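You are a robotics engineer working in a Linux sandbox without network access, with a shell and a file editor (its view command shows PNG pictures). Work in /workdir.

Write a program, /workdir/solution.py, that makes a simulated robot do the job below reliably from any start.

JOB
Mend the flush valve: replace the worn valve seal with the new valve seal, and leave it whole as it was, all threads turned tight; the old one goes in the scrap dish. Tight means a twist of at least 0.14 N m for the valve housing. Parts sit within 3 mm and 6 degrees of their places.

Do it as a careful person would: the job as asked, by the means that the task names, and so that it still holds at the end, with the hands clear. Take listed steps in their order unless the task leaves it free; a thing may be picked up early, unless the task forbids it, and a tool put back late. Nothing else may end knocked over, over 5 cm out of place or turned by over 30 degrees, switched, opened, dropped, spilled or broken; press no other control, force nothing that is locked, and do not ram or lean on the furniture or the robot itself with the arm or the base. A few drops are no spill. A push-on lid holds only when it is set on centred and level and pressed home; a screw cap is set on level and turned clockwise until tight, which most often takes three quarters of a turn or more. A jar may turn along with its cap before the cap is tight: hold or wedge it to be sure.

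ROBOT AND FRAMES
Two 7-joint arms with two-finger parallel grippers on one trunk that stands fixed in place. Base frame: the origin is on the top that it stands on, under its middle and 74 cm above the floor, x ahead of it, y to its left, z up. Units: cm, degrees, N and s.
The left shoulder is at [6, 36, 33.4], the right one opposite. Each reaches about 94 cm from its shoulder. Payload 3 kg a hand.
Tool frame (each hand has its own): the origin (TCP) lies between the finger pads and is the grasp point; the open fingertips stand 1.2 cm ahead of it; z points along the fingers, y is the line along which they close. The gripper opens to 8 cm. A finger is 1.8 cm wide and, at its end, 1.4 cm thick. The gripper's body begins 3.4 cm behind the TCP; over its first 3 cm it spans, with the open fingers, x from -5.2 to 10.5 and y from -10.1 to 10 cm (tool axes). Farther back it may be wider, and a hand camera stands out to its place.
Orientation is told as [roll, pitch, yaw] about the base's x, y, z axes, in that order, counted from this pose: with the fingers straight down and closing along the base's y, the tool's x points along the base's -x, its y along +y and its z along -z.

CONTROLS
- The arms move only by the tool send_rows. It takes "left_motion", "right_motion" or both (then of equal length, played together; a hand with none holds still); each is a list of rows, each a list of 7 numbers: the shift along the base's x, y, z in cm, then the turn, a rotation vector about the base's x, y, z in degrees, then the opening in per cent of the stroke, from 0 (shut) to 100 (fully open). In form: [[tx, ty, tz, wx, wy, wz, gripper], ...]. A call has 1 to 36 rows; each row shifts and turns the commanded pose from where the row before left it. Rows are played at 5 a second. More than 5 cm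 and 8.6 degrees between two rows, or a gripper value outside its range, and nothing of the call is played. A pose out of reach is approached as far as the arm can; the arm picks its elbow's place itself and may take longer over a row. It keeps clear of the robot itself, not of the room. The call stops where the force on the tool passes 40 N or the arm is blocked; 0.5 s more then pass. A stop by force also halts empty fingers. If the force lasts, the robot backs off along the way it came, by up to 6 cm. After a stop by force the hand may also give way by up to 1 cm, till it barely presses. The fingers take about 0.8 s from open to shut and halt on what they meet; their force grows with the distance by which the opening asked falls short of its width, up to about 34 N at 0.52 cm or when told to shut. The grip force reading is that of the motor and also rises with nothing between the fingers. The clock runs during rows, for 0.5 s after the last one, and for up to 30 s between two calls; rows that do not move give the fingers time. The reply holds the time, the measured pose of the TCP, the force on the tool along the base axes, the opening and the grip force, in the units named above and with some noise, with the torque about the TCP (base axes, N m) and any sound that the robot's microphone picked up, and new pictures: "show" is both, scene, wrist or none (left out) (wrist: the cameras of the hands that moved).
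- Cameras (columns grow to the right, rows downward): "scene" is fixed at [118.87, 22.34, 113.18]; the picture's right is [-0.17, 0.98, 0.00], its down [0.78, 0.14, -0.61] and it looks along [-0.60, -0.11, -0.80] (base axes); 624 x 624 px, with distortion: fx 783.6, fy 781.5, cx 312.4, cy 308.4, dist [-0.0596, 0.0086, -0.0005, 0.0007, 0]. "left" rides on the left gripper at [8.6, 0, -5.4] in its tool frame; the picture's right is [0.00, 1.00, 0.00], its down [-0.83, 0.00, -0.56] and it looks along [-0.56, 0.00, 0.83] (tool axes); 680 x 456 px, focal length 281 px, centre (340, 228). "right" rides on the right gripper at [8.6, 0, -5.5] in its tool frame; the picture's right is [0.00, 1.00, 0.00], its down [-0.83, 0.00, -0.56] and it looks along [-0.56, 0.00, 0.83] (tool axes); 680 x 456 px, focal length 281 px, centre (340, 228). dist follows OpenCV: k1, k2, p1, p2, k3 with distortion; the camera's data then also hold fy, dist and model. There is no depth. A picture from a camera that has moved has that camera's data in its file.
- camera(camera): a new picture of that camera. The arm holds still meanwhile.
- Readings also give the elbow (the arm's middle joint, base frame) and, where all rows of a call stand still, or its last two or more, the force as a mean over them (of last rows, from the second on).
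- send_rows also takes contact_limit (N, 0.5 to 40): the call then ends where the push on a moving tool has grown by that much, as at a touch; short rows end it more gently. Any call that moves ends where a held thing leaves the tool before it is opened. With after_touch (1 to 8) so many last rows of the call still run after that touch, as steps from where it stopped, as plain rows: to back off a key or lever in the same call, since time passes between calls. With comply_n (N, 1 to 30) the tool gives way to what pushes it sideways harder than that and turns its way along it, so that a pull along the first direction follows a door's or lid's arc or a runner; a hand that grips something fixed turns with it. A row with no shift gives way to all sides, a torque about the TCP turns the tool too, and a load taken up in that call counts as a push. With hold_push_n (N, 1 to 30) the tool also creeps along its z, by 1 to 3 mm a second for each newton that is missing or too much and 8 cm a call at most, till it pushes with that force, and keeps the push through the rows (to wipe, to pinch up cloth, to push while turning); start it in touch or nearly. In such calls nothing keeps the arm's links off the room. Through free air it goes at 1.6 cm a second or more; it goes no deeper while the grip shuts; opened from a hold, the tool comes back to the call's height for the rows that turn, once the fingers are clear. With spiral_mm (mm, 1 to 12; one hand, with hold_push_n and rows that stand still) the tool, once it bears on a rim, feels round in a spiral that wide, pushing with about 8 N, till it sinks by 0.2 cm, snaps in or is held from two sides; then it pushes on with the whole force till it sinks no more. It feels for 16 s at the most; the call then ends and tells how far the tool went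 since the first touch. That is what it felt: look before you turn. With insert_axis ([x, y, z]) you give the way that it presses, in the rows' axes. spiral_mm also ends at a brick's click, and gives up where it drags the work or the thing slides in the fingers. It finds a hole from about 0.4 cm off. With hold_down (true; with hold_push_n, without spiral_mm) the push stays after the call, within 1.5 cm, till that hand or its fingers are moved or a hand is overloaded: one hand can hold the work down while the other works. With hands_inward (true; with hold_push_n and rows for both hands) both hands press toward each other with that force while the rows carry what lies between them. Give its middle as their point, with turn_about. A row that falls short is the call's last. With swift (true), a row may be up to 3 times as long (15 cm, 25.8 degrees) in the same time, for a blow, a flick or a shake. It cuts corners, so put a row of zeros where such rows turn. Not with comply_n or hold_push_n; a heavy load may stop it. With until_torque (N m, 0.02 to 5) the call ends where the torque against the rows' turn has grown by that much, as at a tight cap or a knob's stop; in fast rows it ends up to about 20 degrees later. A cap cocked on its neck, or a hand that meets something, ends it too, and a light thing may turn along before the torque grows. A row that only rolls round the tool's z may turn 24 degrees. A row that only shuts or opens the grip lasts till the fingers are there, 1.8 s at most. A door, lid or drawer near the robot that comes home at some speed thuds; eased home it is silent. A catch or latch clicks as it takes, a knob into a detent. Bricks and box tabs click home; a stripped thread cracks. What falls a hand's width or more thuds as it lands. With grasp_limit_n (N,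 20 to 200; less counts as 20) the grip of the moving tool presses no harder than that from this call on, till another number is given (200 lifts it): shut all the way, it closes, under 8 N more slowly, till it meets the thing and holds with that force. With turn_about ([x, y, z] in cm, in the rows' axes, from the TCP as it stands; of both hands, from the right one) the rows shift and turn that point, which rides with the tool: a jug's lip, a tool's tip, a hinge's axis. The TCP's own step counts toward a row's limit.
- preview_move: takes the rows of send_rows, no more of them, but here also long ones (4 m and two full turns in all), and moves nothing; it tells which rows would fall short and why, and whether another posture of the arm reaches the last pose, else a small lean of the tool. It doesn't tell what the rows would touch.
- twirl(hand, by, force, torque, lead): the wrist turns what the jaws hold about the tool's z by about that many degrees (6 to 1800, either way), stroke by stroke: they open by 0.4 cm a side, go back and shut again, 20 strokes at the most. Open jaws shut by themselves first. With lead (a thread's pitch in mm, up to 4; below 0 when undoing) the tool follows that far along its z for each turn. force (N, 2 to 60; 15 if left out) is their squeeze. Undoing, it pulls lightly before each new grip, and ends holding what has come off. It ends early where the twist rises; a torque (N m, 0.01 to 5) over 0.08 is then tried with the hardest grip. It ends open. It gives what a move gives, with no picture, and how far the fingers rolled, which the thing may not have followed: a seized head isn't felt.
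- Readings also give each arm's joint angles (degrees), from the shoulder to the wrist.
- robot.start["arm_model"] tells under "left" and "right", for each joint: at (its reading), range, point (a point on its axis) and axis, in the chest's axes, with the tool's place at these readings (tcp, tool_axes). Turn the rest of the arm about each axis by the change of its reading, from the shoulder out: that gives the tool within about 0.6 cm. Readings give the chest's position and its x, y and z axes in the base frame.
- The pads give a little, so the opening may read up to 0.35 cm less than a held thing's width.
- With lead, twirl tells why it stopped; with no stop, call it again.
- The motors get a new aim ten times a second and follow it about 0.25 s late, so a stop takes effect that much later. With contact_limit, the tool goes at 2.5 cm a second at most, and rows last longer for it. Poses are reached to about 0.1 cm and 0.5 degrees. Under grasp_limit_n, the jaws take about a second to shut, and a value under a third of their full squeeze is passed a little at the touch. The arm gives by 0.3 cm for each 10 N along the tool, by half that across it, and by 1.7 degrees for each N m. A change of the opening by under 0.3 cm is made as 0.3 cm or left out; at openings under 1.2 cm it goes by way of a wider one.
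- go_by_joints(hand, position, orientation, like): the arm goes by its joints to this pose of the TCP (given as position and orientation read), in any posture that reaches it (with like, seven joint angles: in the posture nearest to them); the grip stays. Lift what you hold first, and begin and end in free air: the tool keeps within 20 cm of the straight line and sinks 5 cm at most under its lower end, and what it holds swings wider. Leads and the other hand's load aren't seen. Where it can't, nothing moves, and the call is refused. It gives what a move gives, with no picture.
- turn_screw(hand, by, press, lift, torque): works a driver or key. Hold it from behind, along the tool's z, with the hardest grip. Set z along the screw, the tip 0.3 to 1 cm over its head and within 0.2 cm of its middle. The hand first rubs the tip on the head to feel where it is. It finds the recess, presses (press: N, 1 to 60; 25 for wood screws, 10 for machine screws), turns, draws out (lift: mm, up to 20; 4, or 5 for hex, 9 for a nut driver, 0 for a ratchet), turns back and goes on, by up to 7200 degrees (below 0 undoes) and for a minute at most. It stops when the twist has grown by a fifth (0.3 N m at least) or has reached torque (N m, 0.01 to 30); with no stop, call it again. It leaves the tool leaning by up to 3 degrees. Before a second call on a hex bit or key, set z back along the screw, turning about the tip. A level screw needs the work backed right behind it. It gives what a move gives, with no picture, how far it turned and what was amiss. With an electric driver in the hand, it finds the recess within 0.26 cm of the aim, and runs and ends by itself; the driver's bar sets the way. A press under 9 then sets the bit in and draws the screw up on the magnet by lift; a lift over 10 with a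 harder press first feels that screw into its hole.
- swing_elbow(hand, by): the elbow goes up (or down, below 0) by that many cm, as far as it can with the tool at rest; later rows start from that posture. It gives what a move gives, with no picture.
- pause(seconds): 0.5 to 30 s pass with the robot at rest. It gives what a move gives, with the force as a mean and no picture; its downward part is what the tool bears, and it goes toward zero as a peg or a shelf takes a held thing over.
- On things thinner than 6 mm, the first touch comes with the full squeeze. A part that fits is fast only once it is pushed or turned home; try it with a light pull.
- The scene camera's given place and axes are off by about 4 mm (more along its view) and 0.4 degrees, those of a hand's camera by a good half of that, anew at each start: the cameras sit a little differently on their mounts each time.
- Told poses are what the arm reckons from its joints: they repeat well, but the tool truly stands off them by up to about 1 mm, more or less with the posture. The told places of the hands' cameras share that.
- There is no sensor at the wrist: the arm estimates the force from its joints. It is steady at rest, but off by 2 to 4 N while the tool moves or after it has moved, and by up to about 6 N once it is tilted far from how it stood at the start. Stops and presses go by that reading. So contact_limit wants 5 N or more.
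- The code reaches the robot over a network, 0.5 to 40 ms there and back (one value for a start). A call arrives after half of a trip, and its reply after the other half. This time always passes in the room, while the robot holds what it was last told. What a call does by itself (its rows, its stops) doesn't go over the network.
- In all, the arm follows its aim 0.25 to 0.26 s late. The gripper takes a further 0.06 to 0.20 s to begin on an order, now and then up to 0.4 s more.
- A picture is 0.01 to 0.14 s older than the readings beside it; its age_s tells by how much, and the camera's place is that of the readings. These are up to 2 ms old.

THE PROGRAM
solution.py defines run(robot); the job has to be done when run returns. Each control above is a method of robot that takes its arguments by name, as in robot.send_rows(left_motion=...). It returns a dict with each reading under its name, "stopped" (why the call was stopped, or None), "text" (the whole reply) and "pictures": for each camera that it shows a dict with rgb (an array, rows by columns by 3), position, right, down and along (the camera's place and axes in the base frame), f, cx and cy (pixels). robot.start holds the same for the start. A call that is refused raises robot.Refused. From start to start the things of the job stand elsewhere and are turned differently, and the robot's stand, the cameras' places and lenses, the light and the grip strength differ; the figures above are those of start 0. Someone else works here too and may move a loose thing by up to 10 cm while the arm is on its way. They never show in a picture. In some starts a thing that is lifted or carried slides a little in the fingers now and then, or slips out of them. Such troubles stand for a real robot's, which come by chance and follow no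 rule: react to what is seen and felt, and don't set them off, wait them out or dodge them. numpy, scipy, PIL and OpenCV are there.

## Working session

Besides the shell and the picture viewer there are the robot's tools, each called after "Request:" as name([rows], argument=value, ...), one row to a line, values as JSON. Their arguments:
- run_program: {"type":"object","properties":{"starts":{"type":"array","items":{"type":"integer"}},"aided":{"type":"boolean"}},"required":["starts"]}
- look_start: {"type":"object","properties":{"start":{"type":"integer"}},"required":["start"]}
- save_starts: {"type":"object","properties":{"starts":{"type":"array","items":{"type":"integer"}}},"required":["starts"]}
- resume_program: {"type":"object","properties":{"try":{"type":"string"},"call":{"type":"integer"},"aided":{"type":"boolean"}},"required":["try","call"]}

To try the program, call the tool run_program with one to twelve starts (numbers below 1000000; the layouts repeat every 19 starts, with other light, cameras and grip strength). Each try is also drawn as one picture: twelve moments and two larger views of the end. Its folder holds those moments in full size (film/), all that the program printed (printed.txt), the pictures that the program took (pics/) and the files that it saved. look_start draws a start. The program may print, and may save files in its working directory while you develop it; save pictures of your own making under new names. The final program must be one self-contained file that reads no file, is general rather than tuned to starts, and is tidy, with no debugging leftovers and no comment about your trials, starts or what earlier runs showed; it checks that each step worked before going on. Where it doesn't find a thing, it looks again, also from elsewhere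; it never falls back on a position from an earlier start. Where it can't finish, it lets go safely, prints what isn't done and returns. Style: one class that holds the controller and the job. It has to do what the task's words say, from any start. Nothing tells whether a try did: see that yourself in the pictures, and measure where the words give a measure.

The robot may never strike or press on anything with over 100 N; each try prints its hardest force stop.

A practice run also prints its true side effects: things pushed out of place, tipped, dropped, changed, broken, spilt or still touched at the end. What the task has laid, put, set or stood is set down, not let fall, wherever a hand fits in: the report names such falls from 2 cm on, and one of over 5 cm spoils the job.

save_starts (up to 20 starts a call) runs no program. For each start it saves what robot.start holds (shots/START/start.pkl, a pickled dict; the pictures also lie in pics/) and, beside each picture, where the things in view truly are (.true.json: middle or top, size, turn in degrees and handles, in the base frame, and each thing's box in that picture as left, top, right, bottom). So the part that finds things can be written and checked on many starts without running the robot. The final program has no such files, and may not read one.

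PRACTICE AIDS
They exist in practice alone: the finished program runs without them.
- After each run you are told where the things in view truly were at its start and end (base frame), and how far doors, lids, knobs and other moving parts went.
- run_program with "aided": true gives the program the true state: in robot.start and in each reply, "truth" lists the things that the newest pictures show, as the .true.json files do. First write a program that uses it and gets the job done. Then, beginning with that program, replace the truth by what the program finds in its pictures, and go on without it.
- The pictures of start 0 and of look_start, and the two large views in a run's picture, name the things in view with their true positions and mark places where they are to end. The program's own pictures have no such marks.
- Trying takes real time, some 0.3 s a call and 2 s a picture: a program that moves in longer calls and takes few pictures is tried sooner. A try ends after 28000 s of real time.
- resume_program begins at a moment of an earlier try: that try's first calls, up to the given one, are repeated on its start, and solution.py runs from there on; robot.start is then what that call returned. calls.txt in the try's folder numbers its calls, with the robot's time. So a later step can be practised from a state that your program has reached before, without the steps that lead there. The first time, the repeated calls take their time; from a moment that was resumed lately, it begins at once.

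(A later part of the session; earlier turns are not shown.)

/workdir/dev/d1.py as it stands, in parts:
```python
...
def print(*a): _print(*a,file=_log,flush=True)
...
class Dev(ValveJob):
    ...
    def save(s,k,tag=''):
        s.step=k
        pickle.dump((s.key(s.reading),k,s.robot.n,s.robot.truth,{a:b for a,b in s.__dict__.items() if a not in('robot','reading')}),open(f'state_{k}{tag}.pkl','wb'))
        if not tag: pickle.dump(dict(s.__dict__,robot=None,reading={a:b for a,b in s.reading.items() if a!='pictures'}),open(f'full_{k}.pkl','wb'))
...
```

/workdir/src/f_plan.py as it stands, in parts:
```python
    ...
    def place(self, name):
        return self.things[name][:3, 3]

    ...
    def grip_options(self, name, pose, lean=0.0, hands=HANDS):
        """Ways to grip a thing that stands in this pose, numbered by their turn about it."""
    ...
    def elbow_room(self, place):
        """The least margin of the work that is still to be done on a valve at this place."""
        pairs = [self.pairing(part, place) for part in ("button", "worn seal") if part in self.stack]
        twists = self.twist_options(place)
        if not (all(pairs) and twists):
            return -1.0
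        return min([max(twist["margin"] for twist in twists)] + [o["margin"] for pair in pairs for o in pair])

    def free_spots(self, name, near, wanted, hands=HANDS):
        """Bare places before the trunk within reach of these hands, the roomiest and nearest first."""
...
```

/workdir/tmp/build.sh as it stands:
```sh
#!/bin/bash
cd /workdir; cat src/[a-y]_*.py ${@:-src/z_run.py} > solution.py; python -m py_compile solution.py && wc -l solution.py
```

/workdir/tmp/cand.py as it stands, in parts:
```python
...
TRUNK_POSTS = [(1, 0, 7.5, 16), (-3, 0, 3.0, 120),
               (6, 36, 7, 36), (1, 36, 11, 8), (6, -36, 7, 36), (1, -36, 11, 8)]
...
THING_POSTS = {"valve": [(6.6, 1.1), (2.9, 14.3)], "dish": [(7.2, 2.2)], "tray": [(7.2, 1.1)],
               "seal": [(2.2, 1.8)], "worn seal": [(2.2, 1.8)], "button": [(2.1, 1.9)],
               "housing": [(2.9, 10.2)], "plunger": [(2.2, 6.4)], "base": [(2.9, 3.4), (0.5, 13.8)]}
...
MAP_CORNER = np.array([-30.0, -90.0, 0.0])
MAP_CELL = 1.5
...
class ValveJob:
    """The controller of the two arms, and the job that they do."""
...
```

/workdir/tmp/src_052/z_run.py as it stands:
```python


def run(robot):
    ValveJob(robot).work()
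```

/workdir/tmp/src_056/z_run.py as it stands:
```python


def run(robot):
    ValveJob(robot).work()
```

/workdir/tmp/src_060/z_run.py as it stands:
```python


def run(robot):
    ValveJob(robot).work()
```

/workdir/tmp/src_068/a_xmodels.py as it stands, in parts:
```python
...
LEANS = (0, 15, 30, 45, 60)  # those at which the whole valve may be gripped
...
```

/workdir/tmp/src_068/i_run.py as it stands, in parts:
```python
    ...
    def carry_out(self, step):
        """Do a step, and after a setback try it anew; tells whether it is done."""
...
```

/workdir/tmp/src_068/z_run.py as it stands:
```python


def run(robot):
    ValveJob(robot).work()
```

```bash
cd /workdir && ls runs/068_start136/pics/*.png | tail -3; python3 - <<'E'
import cv2,glob,numpy as np
fs=sorted(glob.glob('runs/068_start136/pics/*.png'))
g=[f for f in fs]; print(len(g))
import json
cv2.imwrite('tmp/e136.png',np.hstack([cv2.imread(f) for f in g[-2:]]))
E
cat > dev/p7.py <<'E'
def main(j):
    j.save(0); j.carry_out(j.survey); j.save(1)
    v=j.place('valve'); _print(v, j.elbow_room(v))
    _print([(lean,[(o['hand'],round(o['margin'],2)) for o in j.grip_options('valve',j.things['valve'],lean)[:2]]) for lean in LEANS])
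    _print(len(j.free_spots('valve',(42,0),16)),[round(j.elbow_room(t[:3,3]),1) for t in j.free_spots('valve',(42,0),16)[:40]])
E
tmp/build.sh dev/d1.py dev/p7.py
```

```text
runs/068_start136/pics/560_right.png
runs/068_start136/pics/573_right.png
runs/068_start136/pics/574_right.png
90
2057 solution.py
```

Request:
run_program(starts=[135,1009,1028,1047,1066,1012,1031,1050], aided=true)

```text
start 135: the program ran to its end; ended at 34 s after 26 calls; force stops 0; side effects: none; picture: runs/069_start135/film.png
truly, at the start (base frame, cm): valve base middle [9.1, 18.9, 6.9], turned -55.0 degrees; new valve seal middle [22.7, 36.3, 1.1], turned -78.0 degrees; valve housing middle [9.1, 18.9, 7.3], turned -55.0 degrees; flush button middle [9.1, 18.9, 13.4], turned -55.0 degrees; scrap dish top [19.9, -15.8, 0.4], turned 70.0 degrees; valve leaflet middle [45.5, -0.9, 13.3], turned -76.0 degrees; yellow t-shirt middle [40.9, 64.9, 4.2], its own corners (two of the hem, then the upper outer ends) [[40.9, 72.3, 0.5], [42.3, 65.0, 0.5], [31.6, 59.6, 0.5], [49.4, 69.9, 0.5]], the middle of its top edge [40.0, 57.0, 1.1], 19% lying open; small washing basket middle [41.0, 65.0, 4.3], turned 180.0 degrees; spares tray middle [22.7, 36.3, 0.6], turned -78.0 degrees
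truly, at the end (base frame, cm): valve base middle [9.1, 18.9, 6.9], turned -55.0 degrees; new valve seal middle [22.7, 36.3, 1.1], turned -78.0 degrees; valve housing middle [9.1, 18.9, 7.3], turned -55.0 degrees; flush button middle [9.1, 18.9, 13.4], turned -55.0 degrees; scrap dish top [19.9, -15.8, 0.4], turned 70.0 degrees; yellow t-shirt middle [40.9, 64.9, 4.2], its own corners (two of the hem, then the upper outer ends) [[40.9, 72.3, 0.5], [42.3, 65.0, 0.5], [31.6, 59.6, 0.5], [49.4, 69.9, 0.5]], the middle of its top edge [40.0, 57.0, 1.1], 19% lying open
[ 8.99 19.01  0.  ] -1.0
[(0, []), (15, []), (30, [('right', np.float64(0.33))]), (45, [('right', np.float64(1.01)), ('left', np.float64(0.37))]), (60, [('left', np.float64(1.52)), ('left', np.float64(0.5))])]
19 [-1.0, -1.0, -1.0, -1.0, -1.0, -1.0, -1.0, -1.0, -1.0, -1.0, -1.0, -1.0, -1.0, -1.0, -1.0, -1.0, -1.0, -1.0, -1.0]

start 1009: the program ran to its end; ended at 34 s after 26 calls; force stops 0; side effects: none; picture: runs/069_start1009/film.png
truly, at the start (base frame, cm): valve base middle [9.1, 18.9, 6.9], turned -55.0 degrees; new valve seal middle [22.7, 36.3, 1.1], turned -78.0 degrees; valve housing middle [9.1, 18.9, 7.3], turned -55.0 degrees; flush button middle [9.1, 18.9, 13.4], turned -55.0 degrees; scrap dish top [19.9, -15.8, 0.4], turned 70.0 degrees; valve leaflet middle [45.5, -0.9, 13.3], turned -76.0 degrees; yellow t-shirt middle [40.9, 64.9, 4.2], its own corners (two of the hem, then the upper outer ends) [[40.9, 72.3, 0.5], [42.3, 65.0, 0.5], [31.6, 59.6, 0.5], [49.4, 69.9, 0.5]], the middle of its top edge [40.0, 57.0, 1.1], 19% lying open; small washing basket middle [41.0, 65.0, 4.3], turned 180.0 degrees; spares tray middle [22.7, 36.3, 0.6], turned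 -78.0 degrees
truly, at the end (base frame, cm): valve base middle [9.1, 18.9, 6.9], turned -55.0 degrees; new valve seal middle [22.7, 36.3, 1.1], turned -78.0 degrees; valve housing middle [9.1, 18.9, 7.3], turned -55.0 degrees; flush button middle [9.1, 18.9, 13.4], turned -55.0 degrees; scrap dish top [19.9, -15.8, 0.4], turned 70.0 degrees; yellow t-shirt middle [40.9, 64.9, 4.2], its own corners (two of the hem, then the upper outer ends) [[40.9, 72.3, 0.5], [42.3, 65.0, 0.5], [31.6, 59.6, 0.5], [49.4, 69.9, 0.5]], the middle of its top edge [40.0, 57.0, 1.1], 19% lying open
[ 9.08 18.9   0.  ] -1.0
[(0, []), (15, []), (30, [('right', np.float64(0.59))]), (45, [('left', np.float64(0.45)), ('right', np.float64(0.91))]), (60, [('left', np.float64(1.63)), ('left', np.float64(0.7))])]
20 [np.float64(1.4), -1.0, -1.0, -1.0, -1.0, -1.0, -1.0, -1.0, -1.0, np.float64(2.8), -1.0, -1.0, -1.0, -1.0, -1.0, np.float64(2.5), -1.0, np.float64(2.0), -1.0, -1.0]

start 1028: the program ran to its end; ended at 32 s after 26 calls; force stops 0; side effects: none; picture: runs/069_start1028/film.png
truly, at the start (base frame, cm): valve base middle [9.1, 18.9, 6.9], turned -55.0 degrees; new valve seal middle [22.7, 36.3, 1.1], turned -78.0 degrees; valve housing middle [9.1, 18.9, 7.3], turned -55.0 degrees; flush button middle [9.1, 18.9, 13.4], turned -55.0 degrees; scrap dish top [19.9, -15.8, 0.4], turned 70.0 degrees; valve leaflet middle [45.5, -0.9, 13.3], turned -76.0 degrees; yellow t-shirt middle [40.9, 65.0, 4.2], its own corners (two of the hem, then the upper outer ends) [[40.8, 72.3, 0.5], [42.3, 65.0, 0.5], [31.5, 59.6, 0.5], [49.4, 69.9, 0.5]], the middle of its top edge [40.0, 57.0, 1.1], 19% lying open; small washing basket middle [41.0, 65.0, 4.3], turned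 -180.0 degrees; spares tray middle [22.7, 36.3, 0.6], turned -78.0 degrees
truly, at the end (base frame, cm): valve base middle [9.1, 18.9, 6.9], turned -55.0 degrees; new valve seal middle [22.7, 36.3, 1.1], turned -78.0 degrees; valve housing middle [9.1, 18.9, 7.3], turned -55.0 degrees; flush button middle [9.1, 18.9, 13.4], turned -55.0 degrees; scrap dish top [19.9, -15.8, 0.4], turned 70.0 degrees; yellow t-shirt middle [40.9, 65.0, 4.2], its own corners (two of the hem, then the upper outer ends) [[40.8, 72.3, 0.5], [42.3, 65.0, 0.5], [31.5, 59.6, 0.5], [49.4, 69.9, 0.5]], the middle of its top edge [40.0, 57.0, 1.1], 19% lying open
[ 8.95 18.98  0.  ] -1.0
[(0, []), (15, [('right', np.float64(0.23))]), (30, [('right', np.float64(0.64)), ('right', np.float64(0.86))]), (45, [('right', np.float64(0.96)), ('right', np.float64(1.26))]), (60, [('left', np.float64(1.51)), ('right', np.float64(1.27))])]
20 [np.float64(0.8), -1.0, -1.0, -1.0, -1.0, -1.0, -1.0, -1.0, -1.0, -1.0, np.float64(3.1), -1.0, -1.0, np.float64(0.6), -1.0, -1.0, np.float64(2.5), -1.0, -1.0, -1.0]

start 1047: the program ran to its end; ended at 33 s after 26 calls; force stops 0; side effects: none; picture: runs/069_start1047/film.png
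truly, at the start (base frame, cm): valve base middle [9.1, 18.9, 6.9], turned -55.0 degrees; new valve seal middle [22.7, 36.3, 1.1], turned -78.0 degrees; valve housing middle [9.1, 18.9, 7.3], turned -55.0 degrees; flush button middle [9.1, 18.9, 13.4], turned -55.0 degrees; scrap dish top [19.9, -15.8, 0.4], turned 70.0 degrees; valve leaflet middle [45.5, -0.9, 13.3], turned -76.0 degrees; yellow t-shirt middle [40.9, 65.0, 4.2], its own corners (two of the hem, then the upper outer ends) [[40.8, 72.3, 0.5], [42.3, 65.0, 0.5], [31.5, 59.6, 0.5], [49.4, 69.9, 0.5]], the middle of its top edge [40.0, 57.0, 1.1], 19% lying open; small washing basket middle [41.0, 65.0, 4.3], turned -180.0 degrees; spares tray middle [22.7, 36.3, 0.6], turned -78.0 degrees
truly, at the end (base frame, cm): valve base middle [9.1, 18.9, 6.9], turned -55.0 degrees; new valve seal middle [22.7, 36.3, 1.1], turned -78.0 degrees; valve housing middle [9.1, 18.9, 7.3], turned -55.0 degrees; flush button middle [9.1, 18.9, 13.4], turned -55.0 degrees; scrap dish top [19.9, -15.8, 0.4], turned 70.0 degrees; yellow t-shirt middle [40.9, 65.0, 4.2], its own corners (two of the hem, then the upper outer ends) [[40.8, 72.3, 0.5], [42.3, 65.0, 0.5], [31.5, 59.6, 0.5], [49.4, 69.9, 0.5]], the middle of its top edge [40.0, 57.0, 1.1], 19% lying open
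[ 9.12 19.1   0.  ] -1.0
[(0, []), (15, []), (30, []), (45, [('left', np.float64(0.36)), ('left', np.float64(0.22))]), (60, [('left', np.float64(1.52)), ('left', np.float64(1.04))])]
20 [np.float64(0.8), -1.0, -1.0, -1.0, -1.0, -1.0, -1.0, -1.0, -1.0, -1.0, np.float64(3.2), -1.0, -1.0, np.float64(0.6), -1.0, -1.0, np.float64(3.0), -1.0, -1.0, -1.0]

start 1066: the program ran to its end; ended at 34 s after 26 calls; force stops 0; side effects: none; picture: runs/069_start1066/film.png
truly, at the start (base frame, cm): valve base middle [9.1, 18.9, 6.9], turned -55.0 degrees; new valve seal middle [22.7, 36.3, 1.1], turned -78.0 degrees; valve housing middle [9.1, 18.9, 7.3], turned -55.0 degrees; flush button middle [9.1, 18.9, 13.4], turned -55.0 degrees; scrap dish top [19.9, -15.8, 0.4], turned 70.0 degrees; valve leaflet middle [45.5, -0.9, 13.3], turned -76.0 degrees; yellow t-shirt middle [40.9, 65.0, 4.2], its own corners (two of the hem, then the upper outer ends) [[40.8, 72.3, 0.5], [42.3, 65.0, 0.5], [31.5, 59.6, 0.5], [49.4, 69.9, 0.5]], the middle of its top edge [40.0, 57.0, 1.1], 19% lying open; small washing basket middle [41.0, 65.0, 4.3], turned -180.0 degrees; spares tray middle [22.7, 36.3, 0.6], turned -78.0 degrees
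truly, at the end (base frame, cm): valve base middle [9.1, 18.9, 6.9], turned -55.0 degrees; new valve seal middle [22.7, 36.3, 1.1], turned -78.0 degrees; valve housing middle [9.1, 18.9, 7.3], turned -55.0 degrees; flush button middle [9.1, 18.9, 13.4], turned -55.0 degrees; scrap dish top [19.9, -15.8, 0.4], turned 70.0 degrees; yellow t-shirt middle [40.9, 65.0, 4.2], its own corners (two of the hem, then the upper outer ends) [[40.8, 72.3, 0.5], [42.3, 65.0, 0.5], [31.5, 59.6, 0.5], [49.4, 69.9, 0.5]], the middle of its top edge [40.0, 57.0, 1.1], 19% lying open
[ 8.87 18.85  0.  ] -1.0
[(0, []), (15, []), (30, [('right', np.float64(0.51))]), (45, [('left', np.float64(0.46)), ('left', np.float64(0.07))]), (60, [('left', np.float64(1.64)), ('left', np.float64(0.7))])]
22 [np.float64(0.8), -1.0, -1.0, -1.0, -1.0, -1.0, -1.0, -1.0, -1.0, -1.0, -1.0, np.float64(3.1), -1.0, -1.0, -1.0, np.float64(0.6), -1.0, -1.0, np.float64(2.5), -1.0, -1.0, -1.0]

start 1012: the program ran to its end; ended at 33 s after 26 calls; force stops 0; side effects: none; picture: runs/069_start1012/film.png
truly, at the start (base frame, cm): valve base middle [6.8, 16.5, 6.9], turned -104.0 degrees; new valve seal middle [19.9, 40.4, 1.1], turned -77.0 degrees; valve housing middle [6.8, 16.5, 7.3], turned -104.0 degrees; flush button middle [6.8, 16.5, 13.4], turned -104.0 degrees; scrap dish top [17.9, -19.9, 0.4], turned 127.0 degrees; valve leaflet middle [45.5, 12.2, 13.3], turned -110.0 degrees; yellow t-shirt middle [40.9, 64.9, 4.2], its own corners (two of the hem, then the upper outer ends) [[40.9, 72.3, 0.5], [42.3, 65.0, 0.5], [31.6, 59.6, 0.5], [49.4, 69.9, 0.5]], the middle of its top edge [40.0, 57.0, 1.1], 19% lying open; small washing basket middle [41.0, 65.0, 4.3], turned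 180.0 degrees; spares tray middle [19.9, 40.4, 0.6], turned -77.0 degrees; scrap dish middle [17.9, -19.9, 1.1], turned -53.0 degrees
truly, at the end (base frame, cm): valve base middle [6.8, 16.5, 6.9], turned -104.0 degrees; new valve seal middle [19.9, 40.4, 1.1], turned -77.0 degrees; valve housing middle [6.8, 16.5, 7.3], turned -104.0 degrees; flush button middle [6.8, 16.5, 13.4], turned -104.0 degrees; scrap dish top [17.9, -19.9, 0.4], turned 127.0 degrees; yellow t-shirt middle [40.9, 64.9, 4.2], its own corners (two of the hem, then the upper outer ends) [[40.9, 72.3, 0.5], [42.3, 65.0, 0.5], [31.6, 59.6, 0.5], [49.4, 69.9, 0.5]], the middle of its top edge [40.0, 57.0, 1.1], 19% lying open
[ 6.85 16.6   0.  ] -1.0
[(0, [('right', np.float64(0.19)), ('right', np.float64(0.15))]), (15, [('right', np.float64(0.29))]), (30, [('right', np.float64(0.51)), ('left', np.float64(0.04))]), (45, [('left', np.float64(0.12))]), (60, [('left', np.float64(0.85)), ('right', np.float64(0.18))])]
38 [np.float64(0.4), -1.0, np.float64(1.9), -1.0, np.float64(1.5), -1.0, np.float64(0.3), np.float64(2.4), np.float64(2.5), np.float64(1.4), np.float64(0.3), np.float64(0.1), np.float64(2.1), np.float64(3.1), np.float64(3.0), -1.0, np.float64(0.9), -1.0, -1.0, -1.0, -1.0, np.float64(0.2), -1.0, -1.0, np.float64(0.9), np.float64(0.5), np.float64(0.0), -1.0, np.float64(2.6), -1.0, -1.0, -1.0, np.float64(1.4), -1.0, -1.0, -1.0, np.float64(3.0), -1.0]

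start 1031: the program ran to its end; ended at 33 s after 26 calls; force stops 0; side effects: none; picture: runs/069_start1031/film.png
truly, at the start (base frame, cm): valve base middle [6.8, 16.5, 6.9], turned -104.0 degrees; new valve seal middle [19.9, 40.4, 1.1], turned -77.0 degrees; valve housing middle [6.8, 16.5, 7.3], turned -104.0 degrees; flush button middle [6.8, 16.5, 13.4], turned -104.0 degrees; scrap dish top [17.9, -19.8, 0.4], turned 127.0 degrees; yellow t-shirt middle [40.9, 65.0, 4.2], its own corners (two of the hem, then the upper outer ends) [[40.8, 72.3, 0.5], [42.3, 65.0, 0.5], [31.5, 59.6, 0.5], [49.4, 69.9, 0.5]], the middle of its top edge [40.0, 57.0, 1.1], 19% lying open; small washing basket middle [41.0, 65.0, 4.3], turned -180.0 degrees; valve leaflet middle [45.5, 12.2, 13.3], turned -110.0 degrees; spares tray middle [19.9, 40.4, 0.6], turned -77.0 degrees
truly, at the end (base frame, cm): valve base middle [6.8, 16.5, 6.9], turned -104.0 degrees; new valve seal middle [19.9, 40.4, 1.1], turned -77.0 degrees; valve housing middle [6.8, 16.5, 7.3], turned -104.0 degrees; flush button middle [6.8, 16.5, 13.4], turned -104.0 degrees; scrap dish top [17.9, -19.8, 0.4], turned 127.0 degrees; yellow t-shirt middle [40.9, 65.0, 4.2], its own corners (two of the hem, then the upper outer ends) [[40.8, 72.3, 0.5], [42.3, 65.0, 0.5], [31.5, 59.6, 0.5], [49.4, 69.9, 0.5]], the middle of its top edge [40.0, 57.0, 1.1], 19% lying open
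[ 7.17 16.61  0.  ] -1.0
[(0, []), (15, [('right', np.float64(1.81)), ('right', np.float64(0.7))]), (30, [('right', np.float64(1.26)), ('right', np.float64(0.44))]), (45, [('left', np.float64(0.2)), ('right', np.float64(0.46))]), (60, [('left', np.float64(1.29)), ('right', np.float64(1.29))])]
37 [np.float64(0.4), -1.0, np.float64(1.9), -1.0, np.float64(0.9), -1.0, np.float64(0.3), -1.0, np.float64(2.5), np.float64(1.1), np.float64(1.8), np.float64(1.0), -1.0, -1.0, np.float64(3.2), np.float64(1.5), -1.0, np.float64(2.2), np.float64(0.2), -1.0, np.float64(0.7), np.float64(0.3), -1.0, np.float64(0.5), np.float64(0.3), -1.0, -1.0, np.float64(0.3), -1.0, -1.0, np.float64(2.9), -1.0, -1.0, -1.0, -1.0, -1.0, np.float64(1.7)]

start 1050: the program ran to its end; ended at 33 s after 26 calls; force stops 0; side effects: none; picture: runs/069_start1050/film.png
truly, at the start (base frame, cm): valve base middle [6.8, 16.5, 6.9], turned -104.0 degrees; new valve seal middle [19.9, 40.4, 1.1], turned -77.0 degrees; valve housing middle [6.8, 16.5, 7.3], turned -104.0 degrees; flush button middle [6.8, 16.5, 13.4], turned -104.0 degrees; scrap dish top [17.9, -19.8, 0.4], turned 127.0 degrees; valve leaflet middle [45.5, 12.2, 13.3], turned -110.0 degrees; spares tray middle [19.9, 40.4, 0.6], turned -77.0 degrees; yellow t-shirt middle [40.9, 65.0, 4.2], its own corners (two of the hem, then the upper outer ends) [[40.8, 72.3, 0.5], [42.3, 65.0, 0.5], [31.5, 59.6, 0.5], [49.4, 69.9, 0.5]], the middle of its top edge [40.0, 57.0, 1.1], 19% lying open; small washing basket middle [41.0, 65.0, 4.3], turned -180.0 degrees
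truly, at the end (base frame, cm): valve base middle [6.8, 16.5, 6.9], turned -104.0 degrees; new valve seal middle [19.9, 40.4, 1.1], turned -77.0 degrees; valve housing middle [6.8, 16.5, 7.3], turned -104.0 degrees; flush button middle [6.8, 16.5, 13.4], turned -104.0 degrees; scrap dish top [17.9, -19.8, 0.4], turned 127.0 degrees; yellow t-shirt middle [40.9, 65.0, 4.2], its own corners (two of the hem, then the upper outer ends) [[40.8, 72.3, 0.5], [42.3, 65.0, 0.5], [31.5, 59.6, 0.5], [49.4, 69.9, 0.5]], the middle of its top edge [40.0, 57.0, 1.1], 19% lying open
[ 6.81 16.67  0.  ] -1.0
[(0, []), (15, []), (30, [('left', np.float64(0.02))]), (45, [('left', np.float64(0.2))]), (60, [('left', np.float64(0.78)), ('right', np.float64(0.64))])]
36 [np.float64(0.4), -1.0, np.float64(2.1), np.float64(0.8), -1.0, -1.0, -1.0, np.float64(0.0), np.float64(2.1), np.float64(2.5), np.float64(0.3), np.float64(0.1), np.float64(2.2), np.float64(2.8), np.float64(3.2), -1.0, np.float64(1.3), -1.0, np.float64(0.3), -1.0, -1.0, np.float64(0.0), -1.0, np.float64(0.2), -1.0, np.float64(0.3), np.float64(2.9), np.float64(0.3), np.float64(2.4), -1.0, -1.0, np.float64(1.4), -1.0, -1.0, -1.0, -1.0]
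```

View /workdir/tmp/e136.png

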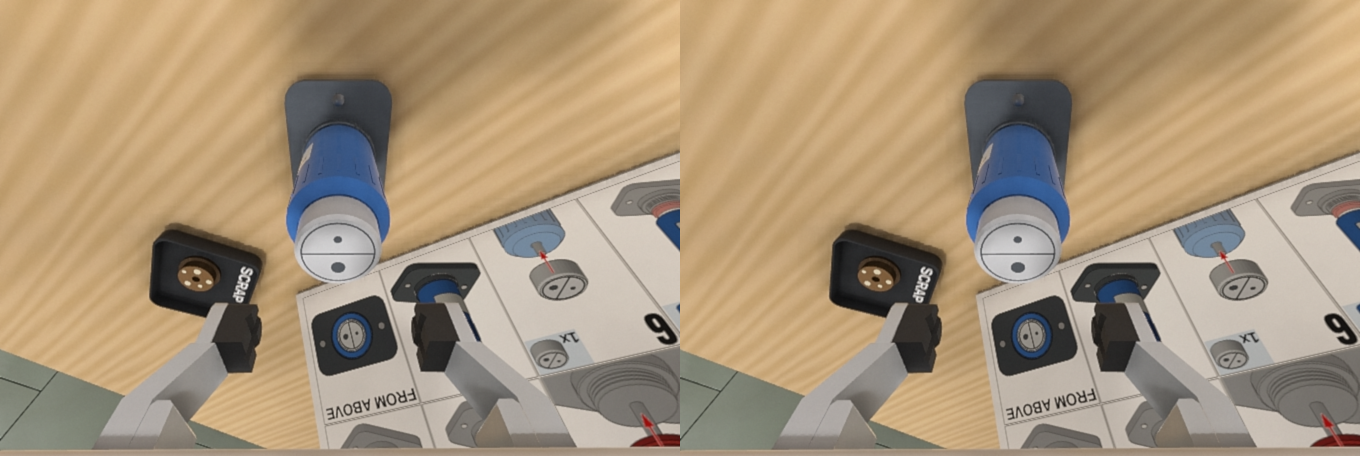

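```bash
cd /workdir && cp tmp/final_068.py solution.py; cp solution.py tmp/cand.py
cat > tmp/map1.py <<'E'
import sys,glob,pickle,time; sys.path.insert(0,'tmp')
from cand import *
np.set_printoptions(precision=2,suppress=True,linewidth=200)
def load(run):
    j=ValveJob.__new__(ValveJob); j.__dict__.update(pickle.load(open(f'runs/{run}/full_1.pkl','rb'))); return j
if __name__=='__main__':
  ims=[]
  for run in sys.argv[1:]:
    j=load(run)
    h=((j.free_space<=0).sum(2)*MAP_CELL/28*255).clip(0,255).astype(np.uint8)
    im=cv2.applyColorMap(h,cv2.COLORMAP_JET); im[(h==0)]=(200,200,200); im[(j.inland<=8)&(h==0)]=(130,130,130); im[j.inland==0]=0
    im=cv2.resize(im,None,fx=5,fy=5,interpolation=cv2.INTER_NEAREST)
    P=lambda p:tuple((((np.array(p[:2])-MAP_CORNER[:2])/MAP_CELL+.5)*5).astype(int)[::-1].tolist())
    for n,p in j.things.items(): cv2.circle(im,P(p[:3,3]),int(THING_POSTS[n][0][0]/1.5*5),(0,0,0),1)
    for x,y,r,_ in TRUNK_POSTS: cv2.circle(im,P((x,y)),int(r/1.5*5),(255,255,255),1)
    for t in j.free_spots('valve',(42,0),16)[:40]:
        m=j.elbow_room(t[:3,3]); cv2.circle(im,P(t[:3,3]),3,(0,160,0) if m>0 else (255,0,255),-1)
    ims.append(im[60:400])
  cv2.imwrite('tmp/map.png',np.vstack([np.hstack(ims[:2]),np.hstack(ims[2:4])]))
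E
time python3 tmp/map1.py 069_start135 069_start1009 069_start1047 069_start1012
```

```text
real	0m22.422s
user	0m21.806s
sys	0m0.749s
```

View /workdir/tmp/map.png

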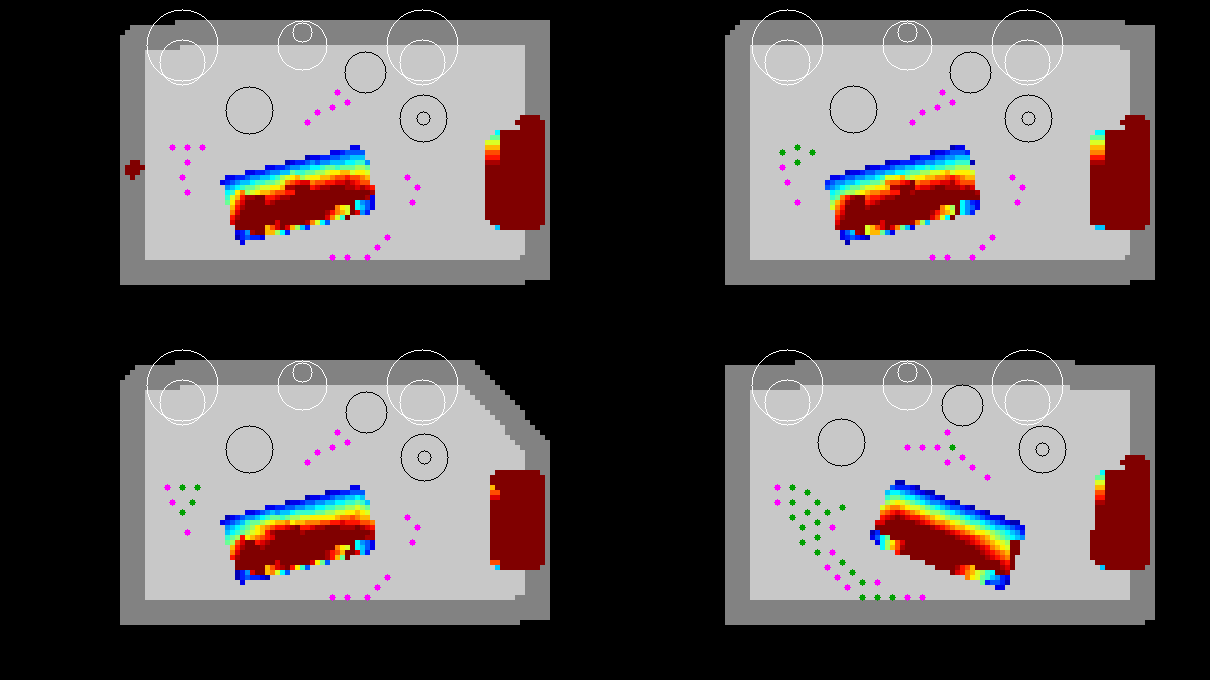

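```bash
cd /workdir && cmp solution.py tmp/final_068.py && echo same && cat src/e_see.py | head -300
```

```text
same

    # ------------------------------------------------------------------ seeing

    def snap(self, hand):
        """A view from the hand's camera, with a mask of what its fingers hide."""
        reply = self.robot.camera(camera=hand)
        self.note(hand, reply)
        picture, tool = reply["pictures"][hand], self.pose(hand)
        told = make_pose(picture["position"], np.transpose([picture[k] for k in ("right", "down", "along")]))
        on_hand = np.linalg.inv(tool) @ told
        view = dict(hand=hand, tool=tool, on_hand=on_hand, camera=tool @ self.mounts[hand] @ on_hand,
                    f=picture["f"], centre=np.array([picture["cx"], picture["cy"]]),
                    rgb=picture["rgb"], tint=tints(picture["rgb"]),
                    hidden=np.zeros(picture["rgb"].shape[:2], np.uint8))
        for corners in finger_solids(self.width(hand)):
            cover(view["hidden"], view, placed(tool, corners))
        view["hidden"] = cv2.dilate(view["hidden"], np.ones((3, 3), np.uint8))
        return view

    def calibrate(self, hand, views):
        """Find how the camera truly sits from its finger pads, which stay dark in every view."""
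        grey = np.max([view["rgb"].mean(2) for view in views], 0)
        bench = dict(views[0], camera=views[0]["on_hand"], hidden=0 * views[0]["hidden"])
        pads, half = finger_solids(self.width(hand))[:2], self.width(hand) / 2 + 0.2
        dark = lookup(grey, project(bench, np.mean(pads, 1))).mean()
        bench["pad"] = np.clip((dark + 70 - grey) / 50, 0, 1)
        solids = [(None, box((-1, 1), (-half, half), (-0.6, 1.3)))] + [("pad", pad) for pad in pads]
        freedoms = np.vstack([np.eye(6)[:3], np.append(np.zeros(3), bench["camera"][:3, 2])])
        pose = fit([bench], solids, np.eye(4), freedoms, 0.4)
        if clearness([bench], solids, pose) > 0.5:
            self.mounts[hand] = np.linalg.inv(pose)
        for view in views:
            view["camera"] = view["tool"] @ self.mounts[hand] @ view["on_hand"]

    def chart(self, views):
        """Map the table: space is free wherever a camera has seen bare wood through it."""
        cells = np.moveaxis(np.indices(MAP_SHAPE), 0, -1) * MAP_CELL + MAP_CORNER
        clear = np.zeros(MAP_SHAPE, bool)
        for view in views:
            wood = ndimage.distance_transform_edt(cv2.medianBlur(likeness(view, "wood"), 5) > 0.5)
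            depth = (cells - view["camera"][:3, 3]) @ view["camera"][:3, 2]
            clear |= lookup(wood, project(view, cells)) * depth / view["f"] > 0.7
        patches, _ = ndimage.label(clear[..., 0])
        bare = clear[..., 0] & (np.bincount(patches.ravel())[patches] > 40)
        table = np.zeros(bare.shape, np.uint8)
        cv2.fillConvexPoly(table, cv2.convexHull(cv2.findNonZero(bare.astype(np.uint8))), 1)
        self.inland = ndimage.distance_transform_edt(np.pad(table, 1))[1:-1, 1:-1] * MAP_CELL
        standing = ~clear[..., 0] & (self.inland > MAP_CELL)
        known = [(*pose[:2, 3], 8.5) for pose in self.things.values()]
        for x, y, radius in known + [(x, y, radius + 2.5) for x, y, radius, _ in TRUNK_POSTS]:
            standing &= np.hypot(cells[..., 0, 0] - x, cells[..., 0, 1] - y) > radius
        solid = ~clear & ndimage.binary_opening(standing)[..., None] & (cells[..., 2] < TALLEST)
        solid = ndimage.binary_propagation(solid & (cells[..., 2] == 0), np.ones((3, 3, 3)), solid)
        solid = np.logical_or.accumulate(solid[..., ::-1], 2)[..., ::-1]
        self.free_space = ndimage.distance_transform_edt(~solid) * MAP_CELL

    def solids(self, name):
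        """The model of a thing; that of the valve has the parts that now show on it."""
        if name in self.tilts:
            pose = tipped(name, self.tilts[name])
            return [(colour or "pale", placed(pose, corners)) for colour, corners in SOLIDS[name]]
        if name != "valve":
            return SOLIDS[name]
        shown = [part for part in SEATS if part in self.stack
                 and ("housing" not in self.stack or part in ("button", "housing", "base"))]
        return [(None if part == "worn seal" else colour, corners + UP * self.stack[part])
                for part in shown for colour, corners in SOLIDS[part]]

    def spot(self, views, name, around, radius):
        """Note where the views show a thing near a place; tells how clearly they do, if at all."""
        solids = self.solids(name)
        guess = make_pose(at_height(around, self.floor_at(name, around)), self.things.get(name, np.eye(4))[:3, :3])
        pose, score = search(views, solids, guess, radius)
        others = [key for key in self.things if key not in (name, "tray") and (name == "dish" or "seal" not in key)]
        taken = "seal" not in name and any(np.linalg.norm(pose[:2, 3] - self.place(key)[:2]) < 3 for key in others)
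        if score < 0.45 or taken:
            return 0.0
        floor = self.floor_at(name, pose[:3, 3])
        if floor != guess[2, 3]:
            pose = fit(views, solids, lifted_to(pose, floor), ON_TABLE[:2])
        if "seal" in name and not self.floor_at(name, pose[:3, 3], 2.5):
            ring = pose[:3, 3] + 3.6 * heading(AZIMUTHS)
            if max(lookup(likeness(view, "wood"), project(view, ring)).mean() for view in views) < 0.4:
                pose = fit(views, solids, shifted(pose, UP * TRAY_FLOOR), ON_TABLE[:2])
                score = clearness(views[-1:], solids, pose) if len(views) == 1 else score
                if name == "seal":
                    self.things["tray"] = pose
        if name in self.things and not self.askew(name):  # a round outline does not tell the turn
            change = wrapped(yaw_of(pose) - yaw_of(self.things[name]), 180) * (name == "valve")
            pose = make_pose(pose[:3, 3], turned(self.things[name], change)[:3, :3])
        self.things[name] = pose
        return score

    def spot_fallen(self, views, name, around, radius):
        """The same for a thing that may have fallen over, which is noted too."""
        def spot_at(tilt):
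            self.tilts = {part: old for part, old in {**self.tilts, name: tilt}.items() if old}
            return self.spot(views, name, around, radius)

        score = spot_at(max(TILTS[name], key=spot_at) if name in TILTS else 0)
        if name == "seal" and self.gap(name, "valve") < 4.9:  # it cannot lie flat so near the valve's seat
            return spot_at(max((40, 140), key=spot_at))
        return score

    def without_load(self, view):
        """The view with what the hand carries masked out."""
        load, hidden = self.loads[view["hand"]], view["hidden"].copy()
        for _, corners in self.solids(load["name"]) if load else ():
            cover(hidden, view, placed(view["tool"] @ load["grip"], corners * 1.1))
        return dict(view, hidden=hidden)

    def look(self, hand, name):
        """Look at a thing, and at the load on the way; tells how far it is from where it was."""
        before = self.things[name]
        view = self.snap(hand)
        if self.loads[hand]:
            self.check_load(view)
        views = [self.without_load(view)]
        if not (self.spot(views, name, before[:3, 3], 2) or self.spot(views, name, before[:3, 3], 14)):
            self.lost.append((hand, name))
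            raise RuntimeError(f"the {name} is not where it was")
        return np.linalg.norm((self.things[name] - before)[:2, 3])

    def confirm(self, hand, name):
        if self.look(hand, name) > 1.2:
            raise RuntimeError(f"the {name} has moved")

    def hunt(self, hand, name):
        """Look for a thing from high up, from more and more places."""
        around, views = self.place(name), []
        self.rest(OTHER[hand])
        for offset in ((0, 0), (15, 0), (0, 15), (0, -15), (-12, 0)):
            poses = [hand_pose(at_height(around[:2] + offset, z), AZIMUTHS, 34) for z in (34, 44)]
            if self.goes_to(hand, np.concatenate(poses)):
                views.append(self.without_load(self.snap(hand)))
                if self.spot_fallen(views, name, around, 15 + 8 * len(views)):
                    return
        raise RuntimeError(f"the {name} is nowhere to be seen")

    def button_turn(self, view, pose):
        """How far its markings show the button to be turned from a pose, if they show at all."""
        seen, agreement = markings(view, pose), []
        for turn in range(360):
            known = cv2.warpAffine(self.markings, cv2.getRotationMatrix2D((50, 50), -turn, 1), seen.shape)
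            agreement.append(cv2.matchTemplate(seen, known[6:-6, 6:-6], cv2.TM_CCOEFF_NORMED).max())
        return np.argmax(agreement) if max(agreement) > 0.5 else None

    def examine(self, part):
        """See from close by how a part rests that has fallen, and how the button is turned."""
        option = self.hover(part, lambda: self.lift_option(part))
        self.come_close(option, part, self.grip_kind(part))
        view = self.snap(option["hand"])
        self.spot_fallen([view], part, self.place(part), 3)
        if part == "button" and part not in self.tilts:
            turn = self.button_turn(view, self.things[part])
            if turn is None:
                self.tilts[part] = 180
            else:
                self.things[part] = turned(self.things[part], turn)
        self.withdraw(option["hand"])

    def shows(self, hand, part):
        """Whether a part is to be seen where it should be on the valve."""
        view = self.snap(hand)
        colour, corners = first(solid for solid in SOLIDS[part] if solid[0])
        inner = (corners + corners.mean(0)) / 2 + UP * self.stack[part]
        return lookup(likeness(view, colour), project(view, placed(self.things["valve"], inner))).mean() > 0.25

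    def caught_on_rod(self, hand, part):
        """Whether a part that was lost over the valve has dropped onto it, which is then noted."""
        seal_top = self.stack.get("seal", SEATS["seal"]) + GRIPS["seal"][2]
        rests = {"button": SEATS["button"], "housing": SEATS["housing"] + THREAD_RISE, "plunger": seal_top}
        if part not in rests or self.gap(part, "valve") > 2:
            return False
        self.stack[part] = rests[part]
        caught = self.shows(hand, part)
        del (self.things if caught else self.stack)[part]
        return caught

    def held_solids(self, load):
        if load["name"] == "button" and "button" not in self.tilts:
            return BUTTON_RING
        squash = min(load["width"] / 4.25, 1) if load["name"] == "seal" else 1
        return [(colour, corners * (1, squash, 1)) for colour, corners in self.solids(load["name"])]

    def learn_load(self, view):
        """See how a thing sits in the fingers while it still stands level at a known height."""
        load = self.loads[view["hand"]]
        solids, pose = self.held_solids(load), view["tool"] @ load["grip"]
        start = turned(pose, wrapped(stance(view["tool"])[0] - yaw_of(pose), 180))
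        level = fit([view], solids, start, ON_TABLE[:2], 0.6)
        load["grip"] = np.linalg.inv(view["tool"]) @ make_pose(level[:3, 3], pose[:3, :3])
        load["seen"] = np.linalg.inv(view["tool"]) @ fit([view], solids, level, IN_HAND, 0.2)

    def check_load(self, view):
        """Follow how far a carried thing has slid in the fingers, and how far the button has turned."""
        load = self.loads[view["hand"]]
        if load["seen"] is not None:
            pose = fit([view], self.held_solids(load), view["tool"] @ load["seen"], IN_HAND, 0.8)
            slide = np.clip((np.linalg.inv(view["tool"]) @ pose - load["seen"])[:3, 3], -0.8, 0.8)
            load["grip"], load["slide"] = shifted(load["grip"], slide - load["slide"]), slide
            if load["name"] == "button":
                turn = self.button_turn(view, view["tool"] @ load["grip"]) or 0
                load["grip"] = load["grip"] @ turned(np.eye(4), turn)

    def valve_follows(self, hand, rise):
        """Raise the hand a little with what it grips; tells whether the valve's base comes along."""
        self.nudge(hand, rise)
        view, base = self.without_load(self.snap(hand)), self.things["valve"]
        scores = [clearness([view], SOLIDS["base"], fit([view], SOLIDS["base"], pose, ON_TABLE, 0.3))
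                  for pose in (base, shifted(base, UP * rise))]
        return scores[1] > scores[0]
```

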